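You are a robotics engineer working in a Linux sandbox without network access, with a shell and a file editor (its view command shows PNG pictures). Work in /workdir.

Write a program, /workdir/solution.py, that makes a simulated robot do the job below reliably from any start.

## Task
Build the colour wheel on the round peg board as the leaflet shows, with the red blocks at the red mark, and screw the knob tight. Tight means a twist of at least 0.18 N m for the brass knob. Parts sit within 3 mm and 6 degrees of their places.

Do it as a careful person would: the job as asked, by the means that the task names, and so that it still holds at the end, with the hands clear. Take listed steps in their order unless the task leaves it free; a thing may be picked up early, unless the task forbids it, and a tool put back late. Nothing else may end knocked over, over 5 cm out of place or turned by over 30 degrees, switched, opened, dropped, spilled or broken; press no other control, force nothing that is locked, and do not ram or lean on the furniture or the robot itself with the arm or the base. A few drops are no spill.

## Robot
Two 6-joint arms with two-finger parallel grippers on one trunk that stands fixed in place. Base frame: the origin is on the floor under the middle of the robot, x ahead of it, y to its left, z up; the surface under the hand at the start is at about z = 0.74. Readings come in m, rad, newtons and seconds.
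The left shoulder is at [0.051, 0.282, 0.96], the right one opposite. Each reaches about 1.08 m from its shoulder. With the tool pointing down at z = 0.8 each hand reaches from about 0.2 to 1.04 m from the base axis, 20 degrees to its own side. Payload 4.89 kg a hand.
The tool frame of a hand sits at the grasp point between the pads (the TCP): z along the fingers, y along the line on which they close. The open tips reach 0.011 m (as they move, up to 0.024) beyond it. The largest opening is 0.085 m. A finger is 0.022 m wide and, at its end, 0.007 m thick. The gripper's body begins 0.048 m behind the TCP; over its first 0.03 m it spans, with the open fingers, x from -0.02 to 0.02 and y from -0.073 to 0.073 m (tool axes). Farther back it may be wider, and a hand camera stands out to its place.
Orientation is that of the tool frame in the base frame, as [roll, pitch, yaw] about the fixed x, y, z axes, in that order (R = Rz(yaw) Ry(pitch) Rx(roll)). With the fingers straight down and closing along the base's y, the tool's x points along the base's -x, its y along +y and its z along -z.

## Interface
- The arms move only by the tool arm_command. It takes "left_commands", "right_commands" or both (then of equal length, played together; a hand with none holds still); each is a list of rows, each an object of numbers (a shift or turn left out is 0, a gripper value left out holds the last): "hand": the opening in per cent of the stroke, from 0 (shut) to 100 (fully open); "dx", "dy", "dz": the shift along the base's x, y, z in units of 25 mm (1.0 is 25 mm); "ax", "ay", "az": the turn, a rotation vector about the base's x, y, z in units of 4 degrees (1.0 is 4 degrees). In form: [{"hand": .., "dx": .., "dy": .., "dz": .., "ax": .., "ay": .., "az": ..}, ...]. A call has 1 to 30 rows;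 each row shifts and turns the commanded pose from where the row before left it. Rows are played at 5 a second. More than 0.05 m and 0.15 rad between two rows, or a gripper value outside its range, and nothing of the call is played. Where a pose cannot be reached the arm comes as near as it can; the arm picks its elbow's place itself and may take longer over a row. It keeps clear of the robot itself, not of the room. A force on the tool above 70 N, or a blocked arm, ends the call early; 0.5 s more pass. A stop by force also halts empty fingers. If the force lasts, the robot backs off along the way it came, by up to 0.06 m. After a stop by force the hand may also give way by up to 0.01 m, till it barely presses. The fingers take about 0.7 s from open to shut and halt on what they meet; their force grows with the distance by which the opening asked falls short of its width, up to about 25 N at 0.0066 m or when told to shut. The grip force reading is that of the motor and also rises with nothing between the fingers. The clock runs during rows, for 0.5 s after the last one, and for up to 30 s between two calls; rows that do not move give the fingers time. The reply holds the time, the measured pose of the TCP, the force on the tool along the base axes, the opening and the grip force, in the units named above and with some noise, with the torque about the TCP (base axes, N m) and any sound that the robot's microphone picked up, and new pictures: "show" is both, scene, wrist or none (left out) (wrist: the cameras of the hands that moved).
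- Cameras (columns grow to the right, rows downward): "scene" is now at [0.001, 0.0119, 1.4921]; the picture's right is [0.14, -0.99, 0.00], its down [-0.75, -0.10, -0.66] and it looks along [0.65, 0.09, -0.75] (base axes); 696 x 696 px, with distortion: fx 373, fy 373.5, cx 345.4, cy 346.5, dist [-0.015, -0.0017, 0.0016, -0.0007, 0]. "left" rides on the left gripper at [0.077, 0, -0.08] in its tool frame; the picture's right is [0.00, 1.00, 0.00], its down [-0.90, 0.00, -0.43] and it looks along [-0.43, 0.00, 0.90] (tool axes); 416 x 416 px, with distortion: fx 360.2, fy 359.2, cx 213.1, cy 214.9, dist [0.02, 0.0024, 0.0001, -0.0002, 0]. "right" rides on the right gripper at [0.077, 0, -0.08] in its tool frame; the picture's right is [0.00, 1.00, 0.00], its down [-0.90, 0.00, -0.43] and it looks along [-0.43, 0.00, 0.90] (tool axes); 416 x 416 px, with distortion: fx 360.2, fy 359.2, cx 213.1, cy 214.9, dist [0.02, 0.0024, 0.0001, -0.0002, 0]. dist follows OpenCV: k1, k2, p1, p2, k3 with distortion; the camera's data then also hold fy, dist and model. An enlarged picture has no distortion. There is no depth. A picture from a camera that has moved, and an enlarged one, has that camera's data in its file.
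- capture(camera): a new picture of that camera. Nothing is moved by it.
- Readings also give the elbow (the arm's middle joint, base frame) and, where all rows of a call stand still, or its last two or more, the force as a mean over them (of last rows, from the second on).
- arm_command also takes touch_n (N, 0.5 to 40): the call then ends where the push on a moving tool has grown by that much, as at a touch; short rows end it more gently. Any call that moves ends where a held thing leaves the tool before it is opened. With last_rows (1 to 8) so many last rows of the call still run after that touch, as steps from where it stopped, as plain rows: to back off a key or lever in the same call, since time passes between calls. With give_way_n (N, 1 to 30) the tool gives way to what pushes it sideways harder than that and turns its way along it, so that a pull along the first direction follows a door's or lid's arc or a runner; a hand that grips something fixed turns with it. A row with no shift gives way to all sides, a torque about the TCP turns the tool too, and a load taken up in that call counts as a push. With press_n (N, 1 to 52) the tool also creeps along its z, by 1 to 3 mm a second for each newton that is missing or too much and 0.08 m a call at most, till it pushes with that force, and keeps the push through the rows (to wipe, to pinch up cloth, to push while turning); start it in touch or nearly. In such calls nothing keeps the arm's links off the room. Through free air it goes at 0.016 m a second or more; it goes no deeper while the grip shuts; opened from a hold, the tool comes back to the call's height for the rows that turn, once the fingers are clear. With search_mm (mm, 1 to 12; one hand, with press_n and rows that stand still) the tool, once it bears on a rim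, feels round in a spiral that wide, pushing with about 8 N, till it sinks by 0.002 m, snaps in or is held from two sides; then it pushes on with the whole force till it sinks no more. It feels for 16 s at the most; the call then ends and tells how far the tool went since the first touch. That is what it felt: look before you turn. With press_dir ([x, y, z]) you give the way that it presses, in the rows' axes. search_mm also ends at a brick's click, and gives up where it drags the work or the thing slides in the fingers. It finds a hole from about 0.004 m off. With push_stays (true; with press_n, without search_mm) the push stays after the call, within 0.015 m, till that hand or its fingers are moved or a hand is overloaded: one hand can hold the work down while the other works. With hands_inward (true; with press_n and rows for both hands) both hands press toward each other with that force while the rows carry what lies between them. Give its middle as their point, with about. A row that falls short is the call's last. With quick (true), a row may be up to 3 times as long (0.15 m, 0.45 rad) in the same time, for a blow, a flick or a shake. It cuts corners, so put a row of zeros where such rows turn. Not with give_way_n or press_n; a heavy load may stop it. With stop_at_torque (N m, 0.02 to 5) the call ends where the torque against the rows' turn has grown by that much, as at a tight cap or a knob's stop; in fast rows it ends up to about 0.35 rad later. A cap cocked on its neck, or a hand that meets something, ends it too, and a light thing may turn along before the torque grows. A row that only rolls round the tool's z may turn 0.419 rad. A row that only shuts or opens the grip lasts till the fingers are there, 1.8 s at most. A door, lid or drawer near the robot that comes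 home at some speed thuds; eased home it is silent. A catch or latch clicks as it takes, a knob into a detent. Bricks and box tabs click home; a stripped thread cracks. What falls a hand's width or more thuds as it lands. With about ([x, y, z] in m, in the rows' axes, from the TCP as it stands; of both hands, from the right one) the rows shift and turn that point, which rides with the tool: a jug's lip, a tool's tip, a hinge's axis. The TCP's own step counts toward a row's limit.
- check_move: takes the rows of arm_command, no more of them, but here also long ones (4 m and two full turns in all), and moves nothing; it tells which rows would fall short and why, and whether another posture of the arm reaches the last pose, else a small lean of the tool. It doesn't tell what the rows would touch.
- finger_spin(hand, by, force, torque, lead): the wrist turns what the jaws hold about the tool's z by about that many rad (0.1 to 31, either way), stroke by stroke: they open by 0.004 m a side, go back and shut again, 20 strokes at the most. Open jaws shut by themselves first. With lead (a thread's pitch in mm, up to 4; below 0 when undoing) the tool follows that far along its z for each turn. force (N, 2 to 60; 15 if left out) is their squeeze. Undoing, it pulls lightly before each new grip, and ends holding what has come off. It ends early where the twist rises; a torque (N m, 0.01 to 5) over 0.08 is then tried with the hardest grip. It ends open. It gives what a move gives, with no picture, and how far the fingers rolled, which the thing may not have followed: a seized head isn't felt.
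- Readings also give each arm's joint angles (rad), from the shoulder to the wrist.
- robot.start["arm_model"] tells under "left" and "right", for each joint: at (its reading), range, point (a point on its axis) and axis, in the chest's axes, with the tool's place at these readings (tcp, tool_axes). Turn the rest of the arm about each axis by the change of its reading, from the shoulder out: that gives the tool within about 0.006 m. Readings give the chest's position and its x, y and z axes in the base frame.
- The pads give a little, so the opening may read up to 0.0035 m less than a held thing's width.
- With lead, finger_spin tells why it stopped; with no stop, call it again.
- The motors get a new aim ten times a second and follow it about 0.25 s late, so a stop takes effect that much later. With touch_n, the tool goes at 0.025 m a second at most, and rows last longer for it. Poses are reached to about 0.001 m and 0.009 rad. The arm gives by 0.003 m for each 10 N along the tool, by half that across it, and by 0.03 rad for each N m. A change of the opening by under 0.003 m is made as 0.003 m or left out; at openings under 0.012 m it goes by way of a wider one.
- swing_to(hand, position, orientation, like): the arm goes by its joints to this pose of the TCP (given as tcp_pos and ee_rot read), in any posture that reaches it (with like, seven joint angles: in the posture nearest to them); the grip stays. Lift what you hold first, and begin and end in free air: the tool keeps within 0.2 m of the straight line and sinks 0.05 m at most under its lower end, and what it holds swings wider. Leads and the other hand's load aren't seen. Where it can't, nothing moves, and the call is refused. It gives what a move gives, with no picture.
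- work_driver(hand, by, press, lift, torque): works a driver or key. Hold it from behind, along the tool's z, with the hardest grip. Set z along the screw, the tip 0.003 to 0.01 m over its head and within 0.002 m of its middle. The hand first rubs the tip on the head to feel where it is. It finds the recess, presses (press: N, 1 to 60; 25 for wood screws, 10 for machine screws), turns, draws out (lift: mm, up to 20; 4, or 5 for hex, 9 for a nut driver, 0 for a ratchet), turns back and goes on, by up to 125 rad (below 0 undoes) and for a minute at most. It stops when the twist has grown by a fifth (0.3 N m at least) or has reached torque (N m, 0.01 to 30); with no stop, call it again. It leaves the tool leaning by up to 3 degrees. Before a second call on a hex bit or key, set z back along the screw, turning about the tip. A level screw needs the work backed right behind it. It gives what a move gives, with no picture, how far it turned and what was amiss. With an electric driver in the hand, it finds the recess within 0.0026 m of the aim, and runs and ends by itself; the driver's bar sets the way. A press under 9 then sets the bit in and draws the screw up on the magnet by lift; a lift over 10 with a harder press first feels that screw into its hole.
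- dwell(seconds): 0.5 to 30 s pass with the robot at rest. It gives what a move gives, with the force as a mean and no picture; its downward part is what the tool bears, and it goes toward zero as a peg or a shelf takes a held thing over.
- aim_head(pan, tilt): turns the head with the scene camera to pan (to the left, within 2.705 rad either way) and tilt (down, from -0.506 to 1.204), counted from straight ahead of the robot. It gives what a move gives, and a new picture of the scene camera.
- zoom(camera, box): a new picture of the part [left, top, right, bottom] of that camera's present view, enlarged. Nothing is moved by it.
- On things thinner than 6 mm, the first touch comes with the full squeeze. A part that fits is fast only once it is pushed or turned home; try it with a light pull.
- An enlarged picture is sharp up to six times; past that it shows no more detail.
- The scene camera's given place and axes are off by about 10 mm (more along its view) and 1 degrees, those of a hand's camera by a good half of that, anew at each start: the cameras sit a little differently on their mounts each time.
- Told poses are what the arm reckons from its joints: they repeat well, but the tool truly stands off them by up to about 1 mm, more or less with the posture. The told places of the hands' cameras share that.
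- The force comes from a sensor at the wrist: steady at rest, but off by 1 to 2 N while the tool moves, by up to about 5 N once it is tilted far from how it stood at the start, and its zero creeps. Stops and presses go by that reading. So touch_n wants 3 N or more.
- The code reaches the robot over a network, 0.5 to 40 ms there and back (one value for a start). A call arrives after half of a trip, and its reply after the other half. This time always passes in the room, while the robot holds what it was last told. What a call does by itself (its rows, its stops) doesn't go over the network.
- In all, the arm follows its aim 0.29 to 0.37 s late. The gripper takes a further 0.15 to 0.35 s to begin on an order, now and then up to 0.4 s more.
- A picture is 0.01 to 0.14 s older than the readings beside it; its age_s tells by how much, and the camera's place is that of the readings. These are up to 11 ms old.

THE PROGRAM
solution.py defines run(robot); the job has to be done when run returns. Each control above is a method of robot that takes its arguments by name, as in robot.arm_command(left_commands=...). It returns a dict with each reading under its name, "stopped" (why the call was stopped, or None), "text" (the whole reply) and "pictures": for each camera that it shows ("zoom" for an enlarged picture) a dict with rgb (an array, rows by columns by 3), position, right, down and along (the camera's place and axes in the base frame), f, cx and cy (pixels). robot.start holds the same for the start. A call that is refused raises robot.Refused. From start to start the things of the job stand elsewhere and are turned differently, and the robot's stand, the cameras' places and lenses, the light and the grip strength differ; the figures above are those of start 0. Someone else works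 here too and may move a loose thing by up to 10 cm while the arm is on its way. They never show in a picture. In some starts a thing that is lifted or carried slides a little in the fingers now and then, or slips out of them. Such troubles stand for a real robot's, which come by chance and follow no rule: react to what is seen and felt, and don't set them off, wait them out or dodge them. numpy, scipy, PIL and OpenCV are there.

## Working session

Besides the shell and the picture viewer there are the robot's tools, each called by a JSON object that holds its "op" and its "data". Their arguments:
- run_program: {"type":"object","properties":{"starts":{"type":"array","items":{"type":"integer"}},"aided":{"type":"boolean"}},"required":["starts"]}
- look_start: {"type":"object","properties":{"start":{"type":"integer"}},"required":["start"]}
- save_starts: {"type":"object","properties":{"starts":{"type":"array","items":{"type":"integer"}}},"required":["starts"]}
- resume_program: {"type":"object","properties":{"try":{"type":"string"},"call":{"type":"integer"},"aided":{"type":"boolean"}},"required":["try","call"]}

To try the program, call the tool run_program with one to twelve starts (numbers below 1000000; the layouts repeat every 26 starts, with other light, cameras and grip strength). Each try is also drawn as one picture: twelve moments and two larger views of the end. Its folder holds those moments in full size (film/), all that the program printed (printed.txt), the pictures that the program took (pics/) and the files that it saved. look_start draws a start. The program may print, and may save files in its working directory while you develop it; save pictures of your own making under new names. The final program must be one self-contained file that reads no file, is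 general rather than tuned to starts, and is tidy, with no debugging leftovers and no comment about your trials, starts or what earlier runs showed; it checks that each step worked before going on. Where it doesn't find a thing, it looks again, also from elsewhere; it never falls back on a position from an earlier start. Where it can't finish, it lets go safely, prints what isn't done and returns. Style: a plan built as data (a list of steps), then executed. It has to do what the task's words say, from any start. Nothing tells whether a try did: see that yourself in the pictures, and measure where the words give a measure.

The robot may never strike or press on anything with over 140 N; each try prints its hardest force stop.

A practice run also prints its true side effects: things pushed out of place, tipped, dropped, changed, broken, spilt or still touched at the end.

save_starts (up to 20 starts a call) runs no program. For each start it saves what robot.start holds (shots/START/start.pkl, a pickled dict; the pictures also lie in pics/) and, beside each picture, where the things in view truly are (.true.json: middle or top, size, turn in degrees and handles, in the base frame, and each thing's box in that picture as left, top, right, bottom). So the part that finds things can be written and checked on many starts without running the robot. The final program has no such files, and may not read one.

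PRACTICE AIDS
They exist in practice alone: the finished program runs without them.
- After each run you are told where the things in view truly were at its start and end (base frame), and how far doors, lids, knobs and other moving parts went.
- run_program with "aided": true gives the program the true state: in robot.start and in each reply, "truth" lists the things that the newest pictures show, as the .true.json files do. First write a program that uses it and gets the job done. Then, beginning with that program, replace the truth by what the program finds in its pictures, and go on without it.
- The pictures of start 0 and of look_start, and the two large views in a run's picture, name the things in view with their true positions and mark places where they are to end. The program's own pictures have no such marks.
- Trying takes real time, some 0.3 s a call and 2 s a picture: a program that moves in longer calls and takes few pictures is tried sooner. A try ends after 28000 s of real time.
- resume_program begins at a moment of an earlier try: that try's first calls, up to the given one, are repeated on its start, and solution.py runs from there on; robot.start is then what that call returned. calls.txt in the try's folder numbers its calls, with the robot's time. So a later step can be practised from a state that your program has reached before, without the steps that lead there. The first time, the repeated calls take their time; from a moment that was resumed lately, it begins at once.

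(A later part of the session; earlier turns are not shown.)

```bash
cd /workdir; cat dev/p6_hand.py dev/p7_plan.py
```

```text
# ---------------------------------------------------------------- arms and hands

STROKE = 85 * MM
ARM_LENGTH = 0.817
WRIST_LINK = 0.1
WRIST_OFFSET = 0.134
WRIST_RADIUS = 0.065
HAND_LENGTH = 0.242
ROLL_LIMIT = 2.9
FINGER = (Solid(np.vstack([cuboid((-11, 0, -6), (11, 7, 0)), cuboid((-11, 0, -38), (11, 13, -6)),
                           cuboid((-14, 0, -70), (14, 31, -46))])),
          Solid(cuboid((-20, -12, -80), (20, 14, -42))))


class Mishap(Exception):
    """A step did not go as planned, and is to be begun again."""


def fingertip(gap):
    """How far the fingers reach beyond the TCP at this opening."""
    return np.sqrt(0.0575 ** 2 - (gap / 2 - 0.0057) ** 2) - 0.033


def hand_boxes(gap):
    """The half of the hand on the tool's +y side, as pairs of low and high corners."""
    y, z = gap / 2 / MM, fingertip(gap) / MM
    return MM * np.array([((-11, y, z - 6), (11, y + 7, z)),
                          ((-11, y, z - 38), (11, y + 13, z - 5)),
                          ((-14, y, z - 46), (14, y + 20, z - 38)),
                          ((-14, y, z - 75), (14, y + 31, z - 46)),
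                          ((-20, 0, -100), (20, 0.3 * y + 60, -48)),
                          ((-57, 0, -250), (42, 42, -80)),
                          ((40, 0, -117), (100, 16, -82))])


class Arm:
    """The build of one arm, with its elbow up and the middle link of its wrist pointing outward."""

    def __init__(self, side, start):
        self.side = side
        self.outward = 1 if side == "left" else -1
        chest = pose(start["chest position"], np.transpose(start["chest axes"]))
        self.shoulder = apply(chest, np.array(start["arm_model"][side]["point"][0]))

    def wrist(self, place, along):
        """The places of the wrist's three joints, and the direction of its middle link."""
        offset = -self.outward * WRIST_OFFSET
        last = place - HAND_LENGTH * along
        x, y, _ = np.moveaxis(last - self.shoulder, -1, 0)
        across = heading(np.arctan2(y, x) - np.arcsin(offset / np.hypot(x, y)) + np.pi / 2)
        link = unit(np.cross(along, across))
        middle = last - WRIST_LINK * link
        return np.stack([middle - offset * across, middle, last]), link

    def roll(self, tools):
        link = self.wrist(tools[..., :3, 3], tools[..., :3, 2])[1]
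        return np.arctan2((link * tools[..., :3, 1]).sum(-1), -(link * tools[..., :3, 0]).sum(-1))

    def slack(self, tools):
        """How much farther than to these poses the arm could stretch."""
        return ARM_LENGTH - norm(self.wrist(tools[..., :3, 3], tools[..., :3, 2])[0][0] - self.shoulder, axis=-1)

    def spare(self, tools):
        """As slack, but below zero where the last joint would pass its stop."""
        return np.where(abs(self.roll(tools)) < ROLL_LIMIT, self.slack(tools), -1.0)

    def within_reach(self, tools):
        """The poses, drawn toward the shoulder as far as need be."""
        tools = tools.copy()
        for _ in range(4):
            short = np.maximum(3 * MM - self.slack(tools), 0)
            tools[..., :2, 3] += short[..., None] * unit(self.shoulder[:2] - tools[..., :2, 3])
        return tools

    def line(self, a, b, pitch):
        """Poses on the straight way from a to b, without a; the last joint never passes its stop."""
        rolls = self.roll(a), self.roll(b)
        swing = np.hypot(rolls[1] - rolls[0], norm(b[:3, 2] - a[:3, 2]))
        count = int(np.ceil(max(norm(b[:3, 3] - a[:3, 3]), 0.3 * swing, MM) / pitch))
        shares = np.arange(1, count + 1)[:, None] / count
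        place, along = (a[:3, k] + shares * (b[:3, k] - a[:3, k]) for k in (3, 2))
        along = unit(along)
        link = self.wrist(place, along)[1]
        roll = rolls[0] + shares * (rolls[1] - rolls[0])
        x = -link * np.cos(roll) - np.cross(along, link) * np.sin(roll)
        tools = np.tile(np.eye(4), (count, 1, 1))
        tools[:, :3] = np.stack([x, np.cross(along, x), along, place], -1)
        return self.within_reach(tools)

    def clearance(self, tools, gap, cloud, level, load=None):
        """How near hand, wrist and load (a solid and its pose in the tool) come to the cloud or the table."""
        boxes = hand_boxes(gap)
        middles, halves = boxes.mean(1), (boxes[:, 1] - boxes[:, 0]) / 2
        least = 0.04
        for tool in tools:
            joints = self.wrist(tool[:3, 3], tool[:3, 2])[0]
            high = cloud[cloud[:, 2] > joints[:, 2].min() - WRIST_RADIUS - least]
            if len(high):
                least = min(least, cdist(joints, high).min() - WRIST_RADIUS)
            lowest = middles @ (tool[2, 0], -abs(tool[2, 1]), tool[2, 2]) - halves @ abs(tool[2, :3]) + tool[2, 3]
            least = min(least, lowest.min() - level, joints[:, 2].min() - WRIST_RADIUS - level)
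            near = (cloud - tool[:3, 3]) @ tool[:3, :3]
            near = near[(abs(near[:, 0] - 0.02) < 0.11) & (abs(near[:, 1]) < 0.1) & (near[:, 2] < 0.1)]
            if not len(near):
                continue
            if load:
                least = min(least, load[0].distance(apply(inv(load[1]), near)).min())
            near[:, 1] = abs(near[:, 1])
            out = abs(near[:, None] - middles) - halves
            least = min(least, (norm(np.maximum(out, 0), axis=-1) + np.minimum(out.max(-1), 0)).min())
        return least


class Hand(Arm):
    """One arm of the robot with its gripper and its camera."""

    def __init__(self, side, robot, readings):
        super().__init__(side, robot.start)
        self.robot = robot
        self.readings = readings
        self.aim = self.tool
        self.mount = np.eye(4)
        self.white = 0j
        self.lens = inv(self.tool) @ View(robot.start["pictures"][side], self.mount).told
        self.home = pose((0.42, self.outward * 0.58, 1.1), pointing_down(np.pi / 2))
        self.part = None
        self.hold = None

    @property
    def tool(self):
        angles = self.readings[f"{self.side}_ee_rot"]
        return pose(self.readings[f"{self.side}_tcp_pos"], Rotation.from_euler("xyz", angles).as_matrix())

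    @property
    def gap(self):
        return self.readings[f"{self.side}_finger_gap"]

    @property
    def load(self):
        return self.part and (self.part.kind.solid, self.hold)

    def call(self, control, **arguments):
        try:
            reply = getattr(self.robot, control)(**arguments)
        except self.robot.Refused as refusal:
            raise Mishap(f"{control} was refused: {refusal}") from refusal
        self.readings.update(reply)
        return reply

    def follow(self, tools, gap=None, **options):
        """Plays a row for each pose, and tells why the arm stopped early, if it did."""
        rows = []
        for a, b in zip([self.aim, *tools], tools):
            steps = (*(b[:3, 3] - a[:3, 3]) / (25 * MM), *rotvec(b @ inv(a)) / (4 * DEG))
            rows.append({key: round(float(step), 5) for key, step in zip(("dx", "dy", "dz", "ax", "ay", "az"), steps)})
        if gap is not None:
            rows[0]["hand"] = float(min(100 * gap / STROKE, 100))
        stopped = None
        for first in range(0, len(rows), 30):
            stopped = self.call("arm_command", **{f"{self.side}_commands": rows[first:first + 30]}, **options)["stopped"]
            if stopped:
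                break
        self.aim = self.tool if stopped else tools[-1]
        return stopped

    def glide(self, *corners, gap=None):
        """Goes briskly through free air, coming to rest at each corner."""
        legs = [self.line(a, b, 0.07) for a, b in zip([self.aim, *corners], corners)]
        stopped = self.follow([tool for leg in legs for tool in (*leg, leg[-1])], gap, quick=True)
        if stopped:
            raise Mishap(stopped)
        # Rows count from the commanded pose, which is never told, so aim is drawn toward the readings.
        miss = inv(self.aim) @ self.tool
        share = 0.4 if norm(miss[:3, 3]) < 1.5 * MM else 1.0
        self.aim = self.aim @ nudge(share * np.r_[miss[:3, 3], rotvec(miss)])

    def feel(self, *corners, force=7.0, pitch=4 * MM):
        """Goes slowly along the corners, and tells why it stopped early, if it did."""
        legs = [self.line(a, b, pitch) for a, b in zip([self.aim, *corners], corners)]
        return self.follow(np.concatenate(legs), touch_n=force)

    def set_gap(self, gap):
        self.follow([self.aim], gap)

    def look(self):
        tool, tip = self.tool, fingertip(self.gap)
        screens = [(solid, tool @ flat(0, 0, tip, side) @ pose((0, self.gap / 2, 0)))
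                   for solid in FINGER for side in (0, np.pi)]
        return View(self.call("capture", camera=self.side)["pictures"][self.side], self.mount, screens, self.white)


def pointing_down(yaw, lean=0.0):
    """The tool's axes for closing along the heading yaw; a lean above zero lifts the camera."""
    return turn((yaw - np.pi / 2) * UP) @ np.diag([-1.0, 1.0, -1.0]) @ turn((0, lean, 0))


# ---------------------------------------------------------------- choosing grips and ways

LEANS = np.array([0, 15, -15, 25, -25, 35, -35, 45, -45]) * DEG
OPEN_TO_TAKE = 11 * MM
OPEN_TO_LEAVE = 6 * MM
APPROACH = 30 * MM
LIFT = 20 * MM
SPARE = 6 * MM


@dataclass(eq=False)
class Grip:
    tool: np.ndarray    # in the part's frame
    width: float
    cost: float = 0.0


@dataclass
class Move:
    hand: Hand
    grip: Grip
    target: np.ndarray


def pinch(middle, yaw, lean, gap, floor, top):
    """The tool pose whose pads bear about the middle, between the heights floor and top."""
    axes = pointing_down(yaw, lean)
    pad = (np.mgrid[-11:12, 0:1, -36:1].reshape(3, -1).T * MM + fingertip(gap) * UP) @ axes.T
    lift = floor - pad[:, 2].min()
    bearing = pad[pad[:, 2] + lift < top]
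    return pose((*(middle - (bearing.min(0) + bearing.max(0)) / 2)[:2], lift), axes)


def grips_of(kind, leans=LEANS, askew=False):
    """Grips on two opposite faces; askew adds those on a block's end and the corner across from it."""
    if kind.is_round:
        yaws = np.arange(0, 360, 15)
    else:
        yaws = np.array([0, 180, 67.5, 247.5, 112.5, 292.5][:6 if askew else 2])
    grips = []
    for yaw in yaws * DEG:
        axis, corners = heading(yaw), kind.solid.corners
        spans = corners @ axis
        middle = (spans.min() + spans.max()) / 2 * axis
        on_corner = not kind.is_round and abs(axis[1]) > 0.1
        if on_corner:
            corner = corners[np.argmax(spans * np.sign(axis[0]) + 0.01 * corners[:, 0])]
            middle += corner - (corner @ axis) * axis
        for lean in leans:
            tool = pinch(middle, yaw, lean, np.ptp(spans), kind.floor, kind.height)
            grips.append(Grip(tool, np.ptp(spans), (lean / 0.5) ** 2 - min(lean, 0) + 3 * on_corner))
    return grips


def spun(frame, kind):
    """The pose; for a round part, all its turns about its axis."""
    return frame @ np.array([flat(0, 0, 0, yaw * DEG) for yaw in range(0, 360, 15 if kind.is_round else 360)])


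def rise_of(part):
    """From how high over its seat a part is lowered."""
    return (POST_HEIGHT - part.seat[2, 3] if part.kind.is_round else part.kind.height) + 6 * MM


def reach_cost(hand, tools, rise):
    """Grows as the arm nears its full stretch; infinite where it cannot work at the pose."""
    spare = np.minimum(hand.spare(raised(tools, rise)), hand.spare(backed(tools, APPROACH)))
    return np.where(spare > SPARE, np.maximum(1 - spare / 0.04, 0) * 2, np.inf)


def seat_grips(kind):
    """Beside the post the hand has to lean, and over the knob it has to stand upright."""
    return grips_of(kind, {PALE: LEANS[5:], KNOB: LEANS[:1]}.get(kind, LEANS))


class Planner:
    """Plans one part's moves while everything else stays where it is."""

    def __init__(self, world, hands, part):
        self.world, self.hands, self.part = world, hands, part
        self.cloud = world.cloud(but=part)
        self.known = {}

    def crowding(self, hand, tool, gap):
        """Grows as the open hand nears other things on its way in or out; infinite where it would touch."""
        key = (hand.side, tool.round(4).tobytes(), gap)
            tools = [backed(tool, distance) for distance in (0, 0.01, APPROACH)]
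            room = hand.clearance(tools, min(gap, STROKE), self.cloud, self.world.level)
            self.known[key] = np.inf if room < 0.8 * MM else 3 * max(1 - room / (6 * MM), 0) ** 2

    def best(self, start, targets, grips, rise, costs=0.0, hands=None, accept=None):
        """The cheapest move from the start, or from the hand if there is none, to one of the targets."""
        hands = hands or self.hands
        holds = np.array([grip.tool for grip in grips])
        puts = targets[:, None] @ holds
        table = []
        for hand in hands:
            picks = hand.tool if start is None else start @ holds
            cost = np.reshape(costs, (-1, 1)) + [grip.cost for grip in grips] + reach_cost(hand, puts, rise)
            cost += 0.3 * abs(hand.roll(puts) - hand.roll(picks)) + 0.1 * abs(hand.roll(picks) - hand.roll(hand.tool))
            table.append(cost + (0 if start is None else reach_cost(hand, picks, LIFT)) + (hand.side == "right"))
        table = np.array(table)
        choice, least = None, np.inf
        for h, t, g in zip(*np.unravel_index(np.argsort(table, axis=None), table.shape)):
            hand, grip, cost = hands[h], grips[g], table[h, t, g]
            if cost >= least or len(self.known) > 3000:
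                break
            if start is not None:
                cost += self.crowding(hand, start @ grip.tool, grip.width + OPEN_TO_TAKE)
            if cost < least:
                cost += self.crowding(hand, puts[t, g], grip.width + OPEN_TO_LEAVE)
            if cost < least and (accept is None or accept(targets[t])):
                choice, least = Move(hand, grip, targets[t]), cost
        return choice

    def to_seat(self, start):
        part = self.part
        return self.best(start, spun(self.world.board @ part.seat, part.kind), seat_grips(part.kind), rise_of(part))

    def spots(self, near, keep_out=None):
        """Poses on the bare table with room for the part, and what it costs to take it there."""
        bare = self.world.bare[::2]
        taken = self.cloud if keep_out is None else np.vstack([self.cloud, keep_out])
        room = cKDTree(taken[:, :2]).query(bare[:, :2])[0] - self.part.kind.solid.radius
        inland = cKDTree(self.world.bare).query_ball_point(bare, 0.055, return_length=True) > 38
        usable = (room > 12 * MM) & inland & (np.min([norm(bare - hand.shoulder, axis=1) for hand in self.hands], 0) < 0.95)
        costs = 5 * norm(bare - near[:3, 3], axis=1) + 40 * np.maximum(0.03 - room, 0)
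        yaws = np.arange(0, 360, 360 if self.part.kind.is_round else 30) * DEG
        frames = np.array([flat(x, y, self.world.level, yaw) for x, y, _ in bare[usable] for yaw in yaws])
        return frames.reshape(-1, 4, 4), np.repeat(costs[usable], len(yaws))

    def to_table(self, keep_out=None, handy=True):
        """A move to a free spot; a handy spot is one from which the part can go straight to its seat."""
        part = self.part
        spots, costs = self.spots(part.frame, keep_out)
        if handy:
            grips = seat_grips(part.kind)
            holds = np.array([grip.tool for grip in grips])
            seats = spun(self.world.board @ part.seat, part.kind)[:, None] @ holds
            costs += np.min([reach_cost(hand, spots[:, None] @ holds, LIFT) + [grip.cost for grip in grips]
                             + reach_cost(hand, seats, rise_of(part)).min(0) for hand in self.hands], axis=(0, 2))
        else:
            costs += 10 * abs(spots[:, 0, 3] - self.world.board[0, 3] + 0.15)
        order = np.argsort(costs)[:60 if part.kind.is_round else 900]
        targets, costs = spots[order], costs[order]
        if part.kind.is_round:
            targets, costs = np.concatenate([spun(spot, part.kind)[::2] for spot in targets]), np.repeat(costs, 12)
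        return self.best(part.frame, targets, grips_of(part.kind, askew=True), LIFT, costs,
                         accept=cache_by_pose(self.to_seat) if handy else None)

    def from_hand(self, hand, targets, rise, costs=0.0):
        """The best of the targets for the part as the hand now holds it."""
        return self.best(None, targets, [Grip(inv(hand.hold), hand.gap)], rise, costs, [hand])


def cache_by_pose(function):
    known = {}

    def cached(frame):
        key = frame.tobytes()
        if key not in known:
            known[key] = function(frame)
        return known[key]
    return cached


def route(world, hand, goal, gap):
    """The corners of the lowest way to the goal that stays clear of everything."""
    start, cloud = hand.aim, world.cloud()

    def room(tools):
        return hand.clearance(tools, max(gap, hand.gap), cloud, world.level, hand.load)

    wanted = min(0.012, room([start]) - MM, room([goal]) - MM)
    best, most = None, -np.inf
    for height in world.level + np.array([0, 0.1, 0.125, 0.15, 0.18, 0.22, 0.28, 0.36]):
        tops = [hand.within_reach(raised(end, height - end[2, 3])) for end in (start, goal) if height > end[2, 3] + MM]
        corners = [*tops, goal]
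        found = room(np.concatenate([hand.line(a, b, 0.012) for a, b in zip([start, *corners], corners)]))
        if found >= wanted:
            return corners
        if found > most:
            best, most = corners, found
    return best


def viewpoint(world, hand, point, distance, roll=None, slant=0.0):
    """A free tool pose whose camera looks at the point, with about this roll and slant; or None."""
    roll = hand.roll(hand.tool) if roll is None else roll
    tilts = [angle * heading(bearing) for angle in (15, 25, 35, 48) for bearing in np.arange(0, 360, 20) * DEG]
    cameras = np.array([pose(point, turn(tilt * DEG) @ pointing_down(yaw)) @ pose(-distance * UP)
                        for tilt in [np.zeros(3), *tilts] for yaw in np.arange(0, 360, 20) * DEG])
    tools = cameras @ inv(hand.lens)
    costs = (3 * abs(np.arccos(-cameras[:, 2, 2].clip(-1, 1)) - slant) + abs(hand.roll(tools) - roll)
             + 2 * np.arccos(-tools[:, 2, 2].clip(-1, 1)) ** 2 + np.where(hand.spare(tools) > 0.015, 0, np.inf))
    cloud = world.cloud()
    for index in np.argsort(costs)[:min(60, np.isfinite(costs).sum())]:
        if hand.clearance([tools[index]], STROKE, cloud, world.level, hand.load) > 0.02:
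            return tools[index]
    return None


def board_shift(world, hands, origin):
    """The cheapest shift of the board that brings all empty seats within reach, and the parts in its way."""
    shifts = level_grid((-0.14, -0.14), (0.141, 0.141), 0, 0.007).reshape(-1, 3)
    costs = norm(shifts, axis=1) + 3 * np.maximum(norm(world.board[:2, 3] + shifts[:, :2] - origin[:2, 3], axis=1) - 0.04, 0)
    moves = np.array([pose(shift) for shift in shifts])[:, None]
    for part in world.parts:
        if not part.seated:
            tools = world.board @ part.seat @ np.array([grip.tool for grip in seat_grips(part.kind)])
            spare = np.max([hand.spare(raised(moves @ tools, rise_of(part))) for hand in hands], axis=(0, 2))
            costs += np.where(spare > np.where(costs < MM, 1.5, 3) * SPARE, 0, np.inf)
    ends = world.board[:2, 3] + shifts[:, :2]

    def in_the_way(points):
        tree = cKDTree(points[:, :2])
        return np.minimum(tree.query(ends)[0], tree.query((ends + world.board[:2, 3]) / 2)[0]) < BOARD_RADIUS + 6 * MM

    blocked = {part: in_the_way(apply(part.frame, part.kind.solid.skin)) for part in world.loose()}
    costs += np.where(costs < MM, 0, 0.03 * sum(blocked.values()) + (in_the_way(world.clutter) if len(world.clutter) else 0))
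    best = np.argmin(costs)
    return shifts[best] if costs[best] < 1 else None, [part for part in blocked if blocked[part][best]]
```

```bash
cd /workdir; cat dev/p8_build.py; cat dev/devlog.py
```

```text
# ---------------------------------------------------------------- the steps

TRIES = 8
LOOK_BACK = 85 * MM
LOOK_UP = 25 * MM
HOLD_PLAY = (3 * MM, 0.7 * MM, 3 * MM, 0.7 * DEG, 5 * DEG, 0.7 * DEG)
# Roll, distance and slant of the pictures from which a hand camera's true place is found.
CALIBRATION_VIEWS = ((0, 0.32, 0.2), (-1.1, 0.24, 0.3), (-2.2, 0.28, 0.1), (-0.4, 0.24, 0.8),
                     (0, 0.21, 0.1), (1.1, 0.24, 0.4), (2.2, 0.28, 0.1))
THREAD_PITCH = 1.25
TIGHT = 0.18
TWIST = 0.3


class Unfinished(Exception):
    """The job cannot go on."""


class Builder:
    def __init__(self, robot):
        self.robot = robot
        self.world = World()
        readings = dict(robot.start)
        self.hands = [Hand(side, robot, readings) for side in ("left", "right")]
        self.origin = None

    # ------------------------------------------------------------ getting about

    def travel(self, hand, goal, gap=None):
        for other in self.hands:
            if other is not hand and apart(other.aim, other.home) > 0.02:
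                other.glide(*route(self.world, other, other.home, other.gap))
        hand.glide(*route(self.world, hand, goal, gap or 0), gap=gap)

    def stand_clear(self):
        for hand in self.hands:
            if apart(hand.aim, hand.home) > 0.02:
                hand.glide(*([hand.home] if self.world.board is None else route(self.world, hand, hand.home, hand.gap)))

    def look_at(self, hand, point, distance, roll=None, slant=0.0):
        """A picture of the point from the hand's camera, or None if it cannot get there."""
        tool = viewpoint(self.world, hand, point, distance, roll, slant)
        if tool is None:
            return None
        self.travel(hand, tool, None if hand.part else STROKE)
        return hand.look()

    def nearer_hand(self, point):
        return min(self.hands, key=lambda hand: norm(point - hand.shoulder) - 0.08 * (apart(hand.aim, hand.home) > 0.02))

    def head_view(self, point, span=None):
        """A picture from the head of the table about the point, enlarged to the span if one is given."""
        x, y, z = point - self.robot.start["pictures"]["scene"]["position"]
        reply = self.robot.aim_head(pan=float(np.arctan2(y, x)), tilt=float(np.arctan2(-z, np.hypot(x, y))))
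        view = View(reply["pictures"]["scene"], np.eye(4))
        if span:
            half = min(view.focal[0] * span / 2 / norm((x, y, z)), 0.48 * len(view.rgb))
            box = [round(float(v)) for v in (*(view.centre - half), *(view.centre + half))]
            view = View(self.robot.zoom(camera="scene", box=box)["pictures"]["zoom"], np.eye(4))
        view.white = white_of(view, level_grid(point - (0.15, 0.4, 0), point + (0.15, 0.4, 0), point[2], 0.01).reshape(-1, 3))
        return view

    # ------------------------------------------------------------ finding things

    def locate_board(self):
        """Finds the board roughly with the head."""
        world = self.world
        self.stand_clear()
        for x, y in ((0.85, 0), (0.85, 0.35), (0.85, -0.35), (0.65, 0)):
            view = self.head_view(np.array([x, y, world.level]), span=1.3)
            board = find_board(view, world.level + BOARD_HEIGHT, world.seated())
            if board is not None:
                world.board = board
                return
        raise Mishap("the board is not to be seen")

    def chart_table(self):
        """Charts what stands about, after lining the head's camera up with all that is known."""
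        world = self.world
        self.stand_clear()
        view = self.head_view(world.board[:3, 3] - BOARD_HEIGHT * UP, span=1.3)
        if world.loose():
            edges = np.concatenate([moved_edges(world.board, RIM_AND_MARK)]
                                   + [moved_edges(part.frame, part.kind.solid.edges[::2]) for part in world.loose()])
            fit_edges([(view, edges, ())], lambda values: [(view.told @ nudge(values), np.eye(4))],
                      [0.01] * 3 + [DEG] * 3, (22, 16, 10, 6, 3, 2))
        world.chart(view)

    def calibrate(self, side):
        """Finds the true place of a hand's camera, and of the board, from pictures of the board."""
        world = self.world
        hand = next(hand for hand in self.hands if hand.side == side)
        hand.mount = np.eye(4)
        views = [self.look_at(hand, world.board[:3, 3], distance, roll, slant) for roll, distance, slant in CALIBRATION_VIEWS]
        views = [view for view in views if view]
        around = apply(world.board, np.vstack([ring(r, -BOARD_HEIGHT, 90) for r in (0.145, 0.16, 0.175)]))
        white = hand.white = np.mean([white_of(view, around) for view in views])
        for view in views:
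            view.white = white
        guesses = [find_board(view, world.board[2, 3]) for view in views]
        guesses = np.array([guess for guess in guesses if guess is not None])
        if len(guesses) < 3:
            self.locate_board()
            raise Mishap(f"the {side} camera does not see the board")
        middle = np.median(guesses, axis=0)
        board, mount = flat(*middle[:3, 3], yaw_of(middle)), np.eye(4)
        depth = 4 * MM if self.origin is None else MM
        for edges, reaches in ((RIM_AND_MARK, (24, 16, 10, 6, 3, 2)), (world.board_edges(), (3, 2, 1.5, 1.5))):
            fit = fit_edges([(view, edges, [(POST, board)]) for view in views],
                            lambda v: [(view.told @ mount @ nudge(v), board @ flat(*v[6:])) for view in views],
                            [6 * MM] * 3 + [0.7 * DEG] * 3 + [0.01, 0.01, depth, 3 * DEG], reaches)
            board, mount = board @ flat(*fit.values[6:]), mount @ nudge(fit.values)
        if fit.support < 0.55:
            raise Mishap(f"the {side} camera's pictures do not agree")
        hand.mount, world.board = mount, board
        if self.origin is None:
            self.origin, world.level = board, board[2, 3] - BOARD_HEIGHT

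    def seek(self, near=None):
        """Looks over the table, outward from a point, until no part is lost."""
        world = self.world
        grid = level_grid((0.67, world.board[1, 3] - 0.57), (1.06, world.board[1, 3] + 0.58), world.level, 0.19).reshape(-1, 3)
        grid = [point for point in grid if norm(world.bare - point, axis=1).min() < 0.07]
        for distance, slant in ((0.33, 0.2), (0.26, 0.5)):
            left = grid + ([] if near is None else [near])
            here = near if near is not None else np.array([0.6, 1.0, 0])
            while left and world.lost():
                left.sort(key=lambda point: norm((point - here) * (0.6, 1, 0)))
                point = left.pop(0)
                here = point if near is None else near
                view = self.look_at(self.nearer_hand(point), point, distance, slant=slant)
                if view:
                    world.observe(view)
        if world.lost():
            raise Unfinished("not found: " + ", ".join(part.name for part in world.lost()))

    def refind_board(self, hand):
        """Finds the board from high above after it has left its place."""
        world = self.world
        for slant in (0.2, 0.6):
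            view = self.look_at(hand, world.board[:3, 3], 0.38, slant=slant)
            if view and hand.part:
                view.screens.append((hand.part.kind.solid, hand.tool @ hand.hold))
            guess = view and find_board(view, world.board[2, 3], world.seated())
            if guess is not None:
                world.board = guess
                if world.track_board(view, reaches=(12, 8, 4, 2, 1.5)):
                    return
        raise Mishap("the board is not where it was")

    # ------------------------------------------------------------ taking and leaving

    def take(self, part, move):
        hand, grip, world = move.hand, move.grip, self.world
        planned = part.frame
        self.last_seen = planned[:3, 3]
        self.travel(hand, hand.within_reach(backed(planned @ grip.tool, LOOK_BACK)), grip.width + OPEN_TO_TAKE)
        view = hand.look()
        fit = confirm(view, part, planned, world.bodies(part), (12, 7, 4, 2, 1.5))
        part.frame = fit and fit.frame
        world.observe(view)
        if part.frame is None or apart(part.frame, planned) > 6 * MM or abs(yaw_of(inv(planned) @ part.frame)) > 8 * DEG:
            raise Mishap(f"the {part.name} is not where it was")
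        tool = part.frame @ grip.tool
        hand.glide(backed(tool, APPROACH))
        if hand.feel(tool, pitch=5 * MM):
            self.withdraw(hand)
            raise Mishap(f"the hand met something on its way to the {part.name}")
        hand.set_gap(0)
        if abs(hand.gap - grip.width) > 4 * MM:
            self.leave(hand, grip.width + OPEN_TO_TAKE)
            raise Mishap(f"the fingers missed the {part.name}")
        hand.part, hand.hold, part.frame = part, inv(hand.tool) @ part.frame, None
        hand.hold[1, 3] = inv(grip.tool)[1, 3]
        hand.glide(raised(hand.aim, LIFT))

    def withdraw(self, hand):
        hand.glide(backed(hand.aim, APPROACH), hand.within_reach(backed(hand.aim, LOOK_BACK)))

    def leave(self, hand, gap):
        hand.part = None
        hand.set_gap(gap)
        self.withdraw(hand)

    def carry(self, hand, target, rise):
        """Takes the held part over the target, and sees how it now sits in the fingers."""
        self.travel(hand, hand.within_reach(raised(target @ inv(hand.hold), rise + LOOK_UP)))
        view, tool, solid = hand.look(), hand.tool, hand.part.kind.solid
        pivot = tool @ pose((fingertip(hand.gap) - 5 * MM) * UP)
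        fit = fit_pose(view, solid.edges, tool @ hand.hold, HOLD_PLAY, (16, 10, 6, 3, 2, 1.5), pivot=pivot)
        if fit.support < 0.3:
            raise Mishap(f"the {hand.part.name} sits askew in the fingers")
        hand.hold = inv(tool) @ fit.frame
        view.screens.append((solid, fit.frame))
        return view

    def set_down(self, hand, target):
        part = hand.part
        self.carry(hand, target, LIFT)
        tool = target @ inv(hand.hold)
        hand.glide(raised(tool, 10 * MM))
        hand.feel(tool, pitch=2.5 * MM)
        part.frame = target
        self.leave(hand, hand.gap + OPEN_TO_LEAVE)
        self.world.observe(hand.look())

    def over_seat(self, hand):
        """The pose in its seat to which the held part can go."""
        part, margin = hand.part, 2.5 * MM
        seats = spun(raised(self.world.board @ part.seat, margin), part.kind)
        move = Planner(self.world, self.hands, part).from_hand(hand, seats, rise_of(part) - 2 * margin)
        if move is None:
            raise Mishap(f"the {part.name} cannot go to its seat as it is held")
        return raised(move.target, -margin)

    def insert(self, hand, target):
        """Lowers the held part toward its seat, and tells how high over it the part stopped."""
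        part = hand.part
        view = self.carry(hand, target, rise_of(part))
        if not self.world.track_board(view, but=part):
            self.refind_board(hand)
            return np.inf
        target = self.over_seat(hand)
        tool = target @ inv(hand.hold)
        aside = np.zeros(3) if part.kind.is_round else 2 * MM * target[:3, 0]
        neck = raised(tool, rise_of(part) - 3 * MM if part.kind.is_round else part.kind.floor + 1.5 * MM)
        hand.glide(shifted(raised(tool, rise_of(part)), aside))
        hand.feel(shifted(neck, aside), neck, tool, pitch=3.5 * MM)
        return (hand.tool @ hand.hold)[2, 3] - target[2, 3]

    def put_in(self, hand, target):
        part = hand.part
        for _ in range(3):
            height = self.insert(hand, target)
            if height < (rise_of(part) - 7 * MM if part.kind is KNOB else 4.5 * MM):
                break
            if np.isfinite(height):
                hand.glide(raised(hand.aim, rise_of(part) - height))
            target = self.over_seat(hand)
        else:
            raise Mishap(f"the {part.name} does not go in")
        if part.kind is KNOB:
            self.screw_down(hand)
        part.seated = True
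        self.leave(hand, part.kind.width + OPEN_TO_LEAVE)
        view = hand.look()
        self.world.track_board(view, but=part)
        error = self.world.seat_error(view, part)
        if error is None or error > 2.5 * MM:
            print(f"the {part.name} does not look seated")

    def screw_down(self, hand):
        for _ in range(4):
            reply = hand.call("finger_spin", hand=hand.side, by=31, force=20, torque=TWIST, lead=THREAD_PITCH)
            hand.aim = hand.tool
            if reply["stopped"]:
                return

    def draw_board(self):
        """Draws the board by its post to where the arms reach all of its empty seats."""
        world = self.world
        shift, in_the_way = board_shift(world, self.hands, self.origin)
        if shift is None:
            raise Unfinished("the board is out of reach")
        if not shift.any():
            return

    def recover(self):
        """Empties the hands and finds whatever is lost."""
        for hand in self.hands:
            if hand.part and hand.gap < 5 * MM:
                hand.part = None
                self.last_seen = np.array([*hand.tool[:2, 3], self.world.level])
            if hand.part:
                planner = Planner(self.world, self.hands, hand.part)
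                spots, costs = planner.spots(hand.tool)
                move = planner.from_hand(hand, spots, LIFT, costs)
                self.set_down(hand, move.target)
        if self.world.lost():
            self.seek(self.last_seen)

    def fit(self, name):
        part = self.world.named(name)
        while not part.seated:
            self.recover()
            planner = Planner(self.world, self.hands, part)
            direct = planner.to_seat(part.frame)
            move = direct or planner.to_table() or planner.to_table(handy=False)
            if move is None:
                raise Unfinished(f"no hand can get at the {name}")
            self.take(part, move)
            (self.put_in if direct else self.set_down)(move.hand, move.target)


PLAN = [
    ("find the board", Builder.locate_board),
    ("chart the table", Builder.chart_table),
    ("calibrate the left camera", Builder.calibrate, "left"),
    ("calibrate the right camera", Builder.calibrate, "right"),
    ("find the parts", Builder.seek),
    ("chart the table around the parts", Builder.chart_table),
    ("bring the board within reach", Builder.draw_board),
    *((f"fit the {part.name}", Builder.fit, part.name) for part in kit()),
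    ("stand clear", Builder.stand_clear),
]


def run(robot):
    builder = Builder(robot)
    for index, (title, step, *arguments) in enumerate(PLAN):
        try:
            for _ in range(TRIES):
                try:
                    step(builder, *arguments)
                    break
                except Mishap as mishap:
                    print(f"{title}: {mishap}")
            else:
                raise Unfinished("it went wrong too often")
        except Unfinished as reason:
            print(f"Stopped, {reason}. Not done: " + "; ".join(row[0] for row in PLAN[index:]))
            return
    print("The wheel is built and the knob is tight.")


# ======== development only ========
import pickle, time, traceback, copy
np.set_printoptions(precision=2, suppress=True, linewidth=200)
_L = dict(views=[], n=0, b=None, f=None)
def _log(*a):
    b = _L['b']
    _L['f'].write('[%d %.0fs] ' % (_L['n'], b.hands[0].readings['t']) + ' '.join(str(x) for x in a) + '\n'); _L['f'].flush()
def _snap(b):
    w = b.world
    return dict(level=w.level, board=w.board, parts=[(p.name, p.frame, p.seated) for p in w.parts], origin=b.origin,
                hands=[(h.mount, h.white, h.part and h.part.name, None if h.hold is None else h.hold.copy(), h.aim) for h in b.hands])
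def _wrap(owner, name, after):
    inner = owner[name] if isinstance(owner, dict) else getattr(owner, name)
    def outer(*a, **k):
        r = inner(*a, **k); after(r, *a, **k); return r
    if isinstance(owner, dict): owner[name] = outer
    else: setattr(owner, name, outer)
    return inner, outer
def _d(a, b):
    m = inv(a) @ b
    return '%s mm %s deg' % (m[:3, 3] * 1e3, rotvec(m) / DEG)
class _Robot:
    def __init__(s, r): s._r = r; s.start = r.start; s.Refused = r.Refused
    def __getattr__(s, name):
        def f(**k):
            r = getattr(s._r, name)(**k); _L['n'] += 1
            if r.get('stopped'): _log('STOP', name, r['stopped'])
            if name in ('finger_spin',) or 'sound' in r or 'heard' in r['text']: _log('TEXT', [l for l in r['text'].split('\n') if not l.startswith(('left_', 'right_', 'chest', 'head'))])
            if name in ('aim_head', 'zoom'): _L['views'].append(dict(n=_L['n'], cam='scene', pic=list(r['pictures'].values())[0], snap=_snap(_L['b'])))
            if name == 'capture': _L['views'].append(dict(n=_L['n'], cam=k['camera'], pic=r['pictures'][k['camera']], snap=_snap(_L['b']), state={a: v for a, v in _L['b'].hands[0].readings.items() if a.startswith(k['camera']) or a == 't'}))
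            return r
        return f
def _ln(m): return '%s lean %.0f w %.0f to %s' % (m.hand.side, np.degrees(np.arctan2(m.grip.tool[2, 0], -m.grip.tool[2, 2])), m.grip.width * 1e3, m.target[:2, 3])
_take = Builder.take
def _take2(s, part, move):
    _log('TAKE', part.name, part.frame[:3, 3] * 1e3, _ln(move)); pickle.dump((_snap(s), s.world.clutter, s.world.bare, s.world.top), open('state_%d.pkl' % _L['n'], 'wb')); _take(s, part, move)
Builder.take = _take2
_carry = Builder.carry
def _carry2(s, hand, *a):
    h = hand.hold.copy(); v = _carry(s, hand, *a); _log('  hold', _d(h, hand.hold), 'gap', hand.gap, 'sup %.2f' % _L['fit'].support); return v
Builder.carry = _carry2
_wrap(globals(), 'fit_edges', lambda r, *a, **k: _L.update(fit=r))
_tb = World.track_board
def _tb2(s, view, *a, **k):
    b = s.board; r = _tb(s, view, *a, **k); _log('  board', r, _d(b, s.board), 'sup %.2f n %d' % (_L['fit'].support, _L['fit'].count)); return r
World.track_board = _tb2
_wrap(World, 'seat_error', lambda r, s, v, p: _log('  seat', p.name, r and round(r * 1e3, 2), 'sup %.2f n %d' % (_L['fit'].support, _L['fit'].count), _L['fit'].values * (1e3, 1e3, 1e3, 57, 57, 57)))
_wrap(Builder, 'insert', lambda r, s, h, t: _log('  insert %.1f mm' % (r * 1e3), 'F', h.readings[h.side + '_force'], 'aim-tool', _d(h.aim, h.tool)))
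_wrap(Builder, 'calibrate', lambda r, s, side: _log('CAL', side, _d(np.eye(4), s.hands[side == 'right'].mount), 'board', s.world.board[:3, 3] * 1e3, '%.2f' % (yaw_of(s.world.board) / DEG), 'sup %.2f' % _L['fit'].support))
def _fol(r, h, tools, *a, **k):
    if not r and norm(h.tool[:3, 3] - tools[-1][:3, 3]) > 1.5 * MM: _log('  astray', h.side, _d(tools[-1], h.tool), 'slack %.0f' % (1e3 * h.slack(tools[-1])))
_wrap(Hand, 'follow', _fol)
_run = run
_init = Builder.__init__
def _init2(s, robot):
    _init(s, robot); _L['b'] = s
    if RESUME:
        snap, s.world.clutter, s.world.bare, s.world.top = pickle.loads(RESUME)
        s.world.level, s.world.board, s.origin, s.last_seen = snap['level'], snap['board'], snap['origin'], None
        for p, (_, f, z) in zip(s.world.parts, snap['parts']): p.frame, p.seated = f, z
        for h, (m, w, n, hold, aim) in zip(s.hands, snap['hands']): h.mount, h.white, h.aim = m, w, aim
Builder.__init__ = _init2
def run(robot):
    _L['f'] = open('log.txt', 'w'); t = time.process_time()
    PLAN[:] = [(r[0], getattr(Builder, r[1].__name__), *r[2:]) for r in PLAN]
    if RESUME:
        del PLAN[:6]; robot.start.setdefault('arm_model', START['arm_model']); robot.start['pictures'] = START['pictures']
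    try:
        _run(_Robot(robot))
    except Exception:
        print(traceback.format_exc()[-900:])
    print('cpu %.0f s, robot %.0f s, %d calls' % (time.process_time() - t, _L['b'].hands[0].readings['t'], _L['n']))
    pickle.dump(_L['views'], open('views.pkl', 'wb'))
RESUME = None
```

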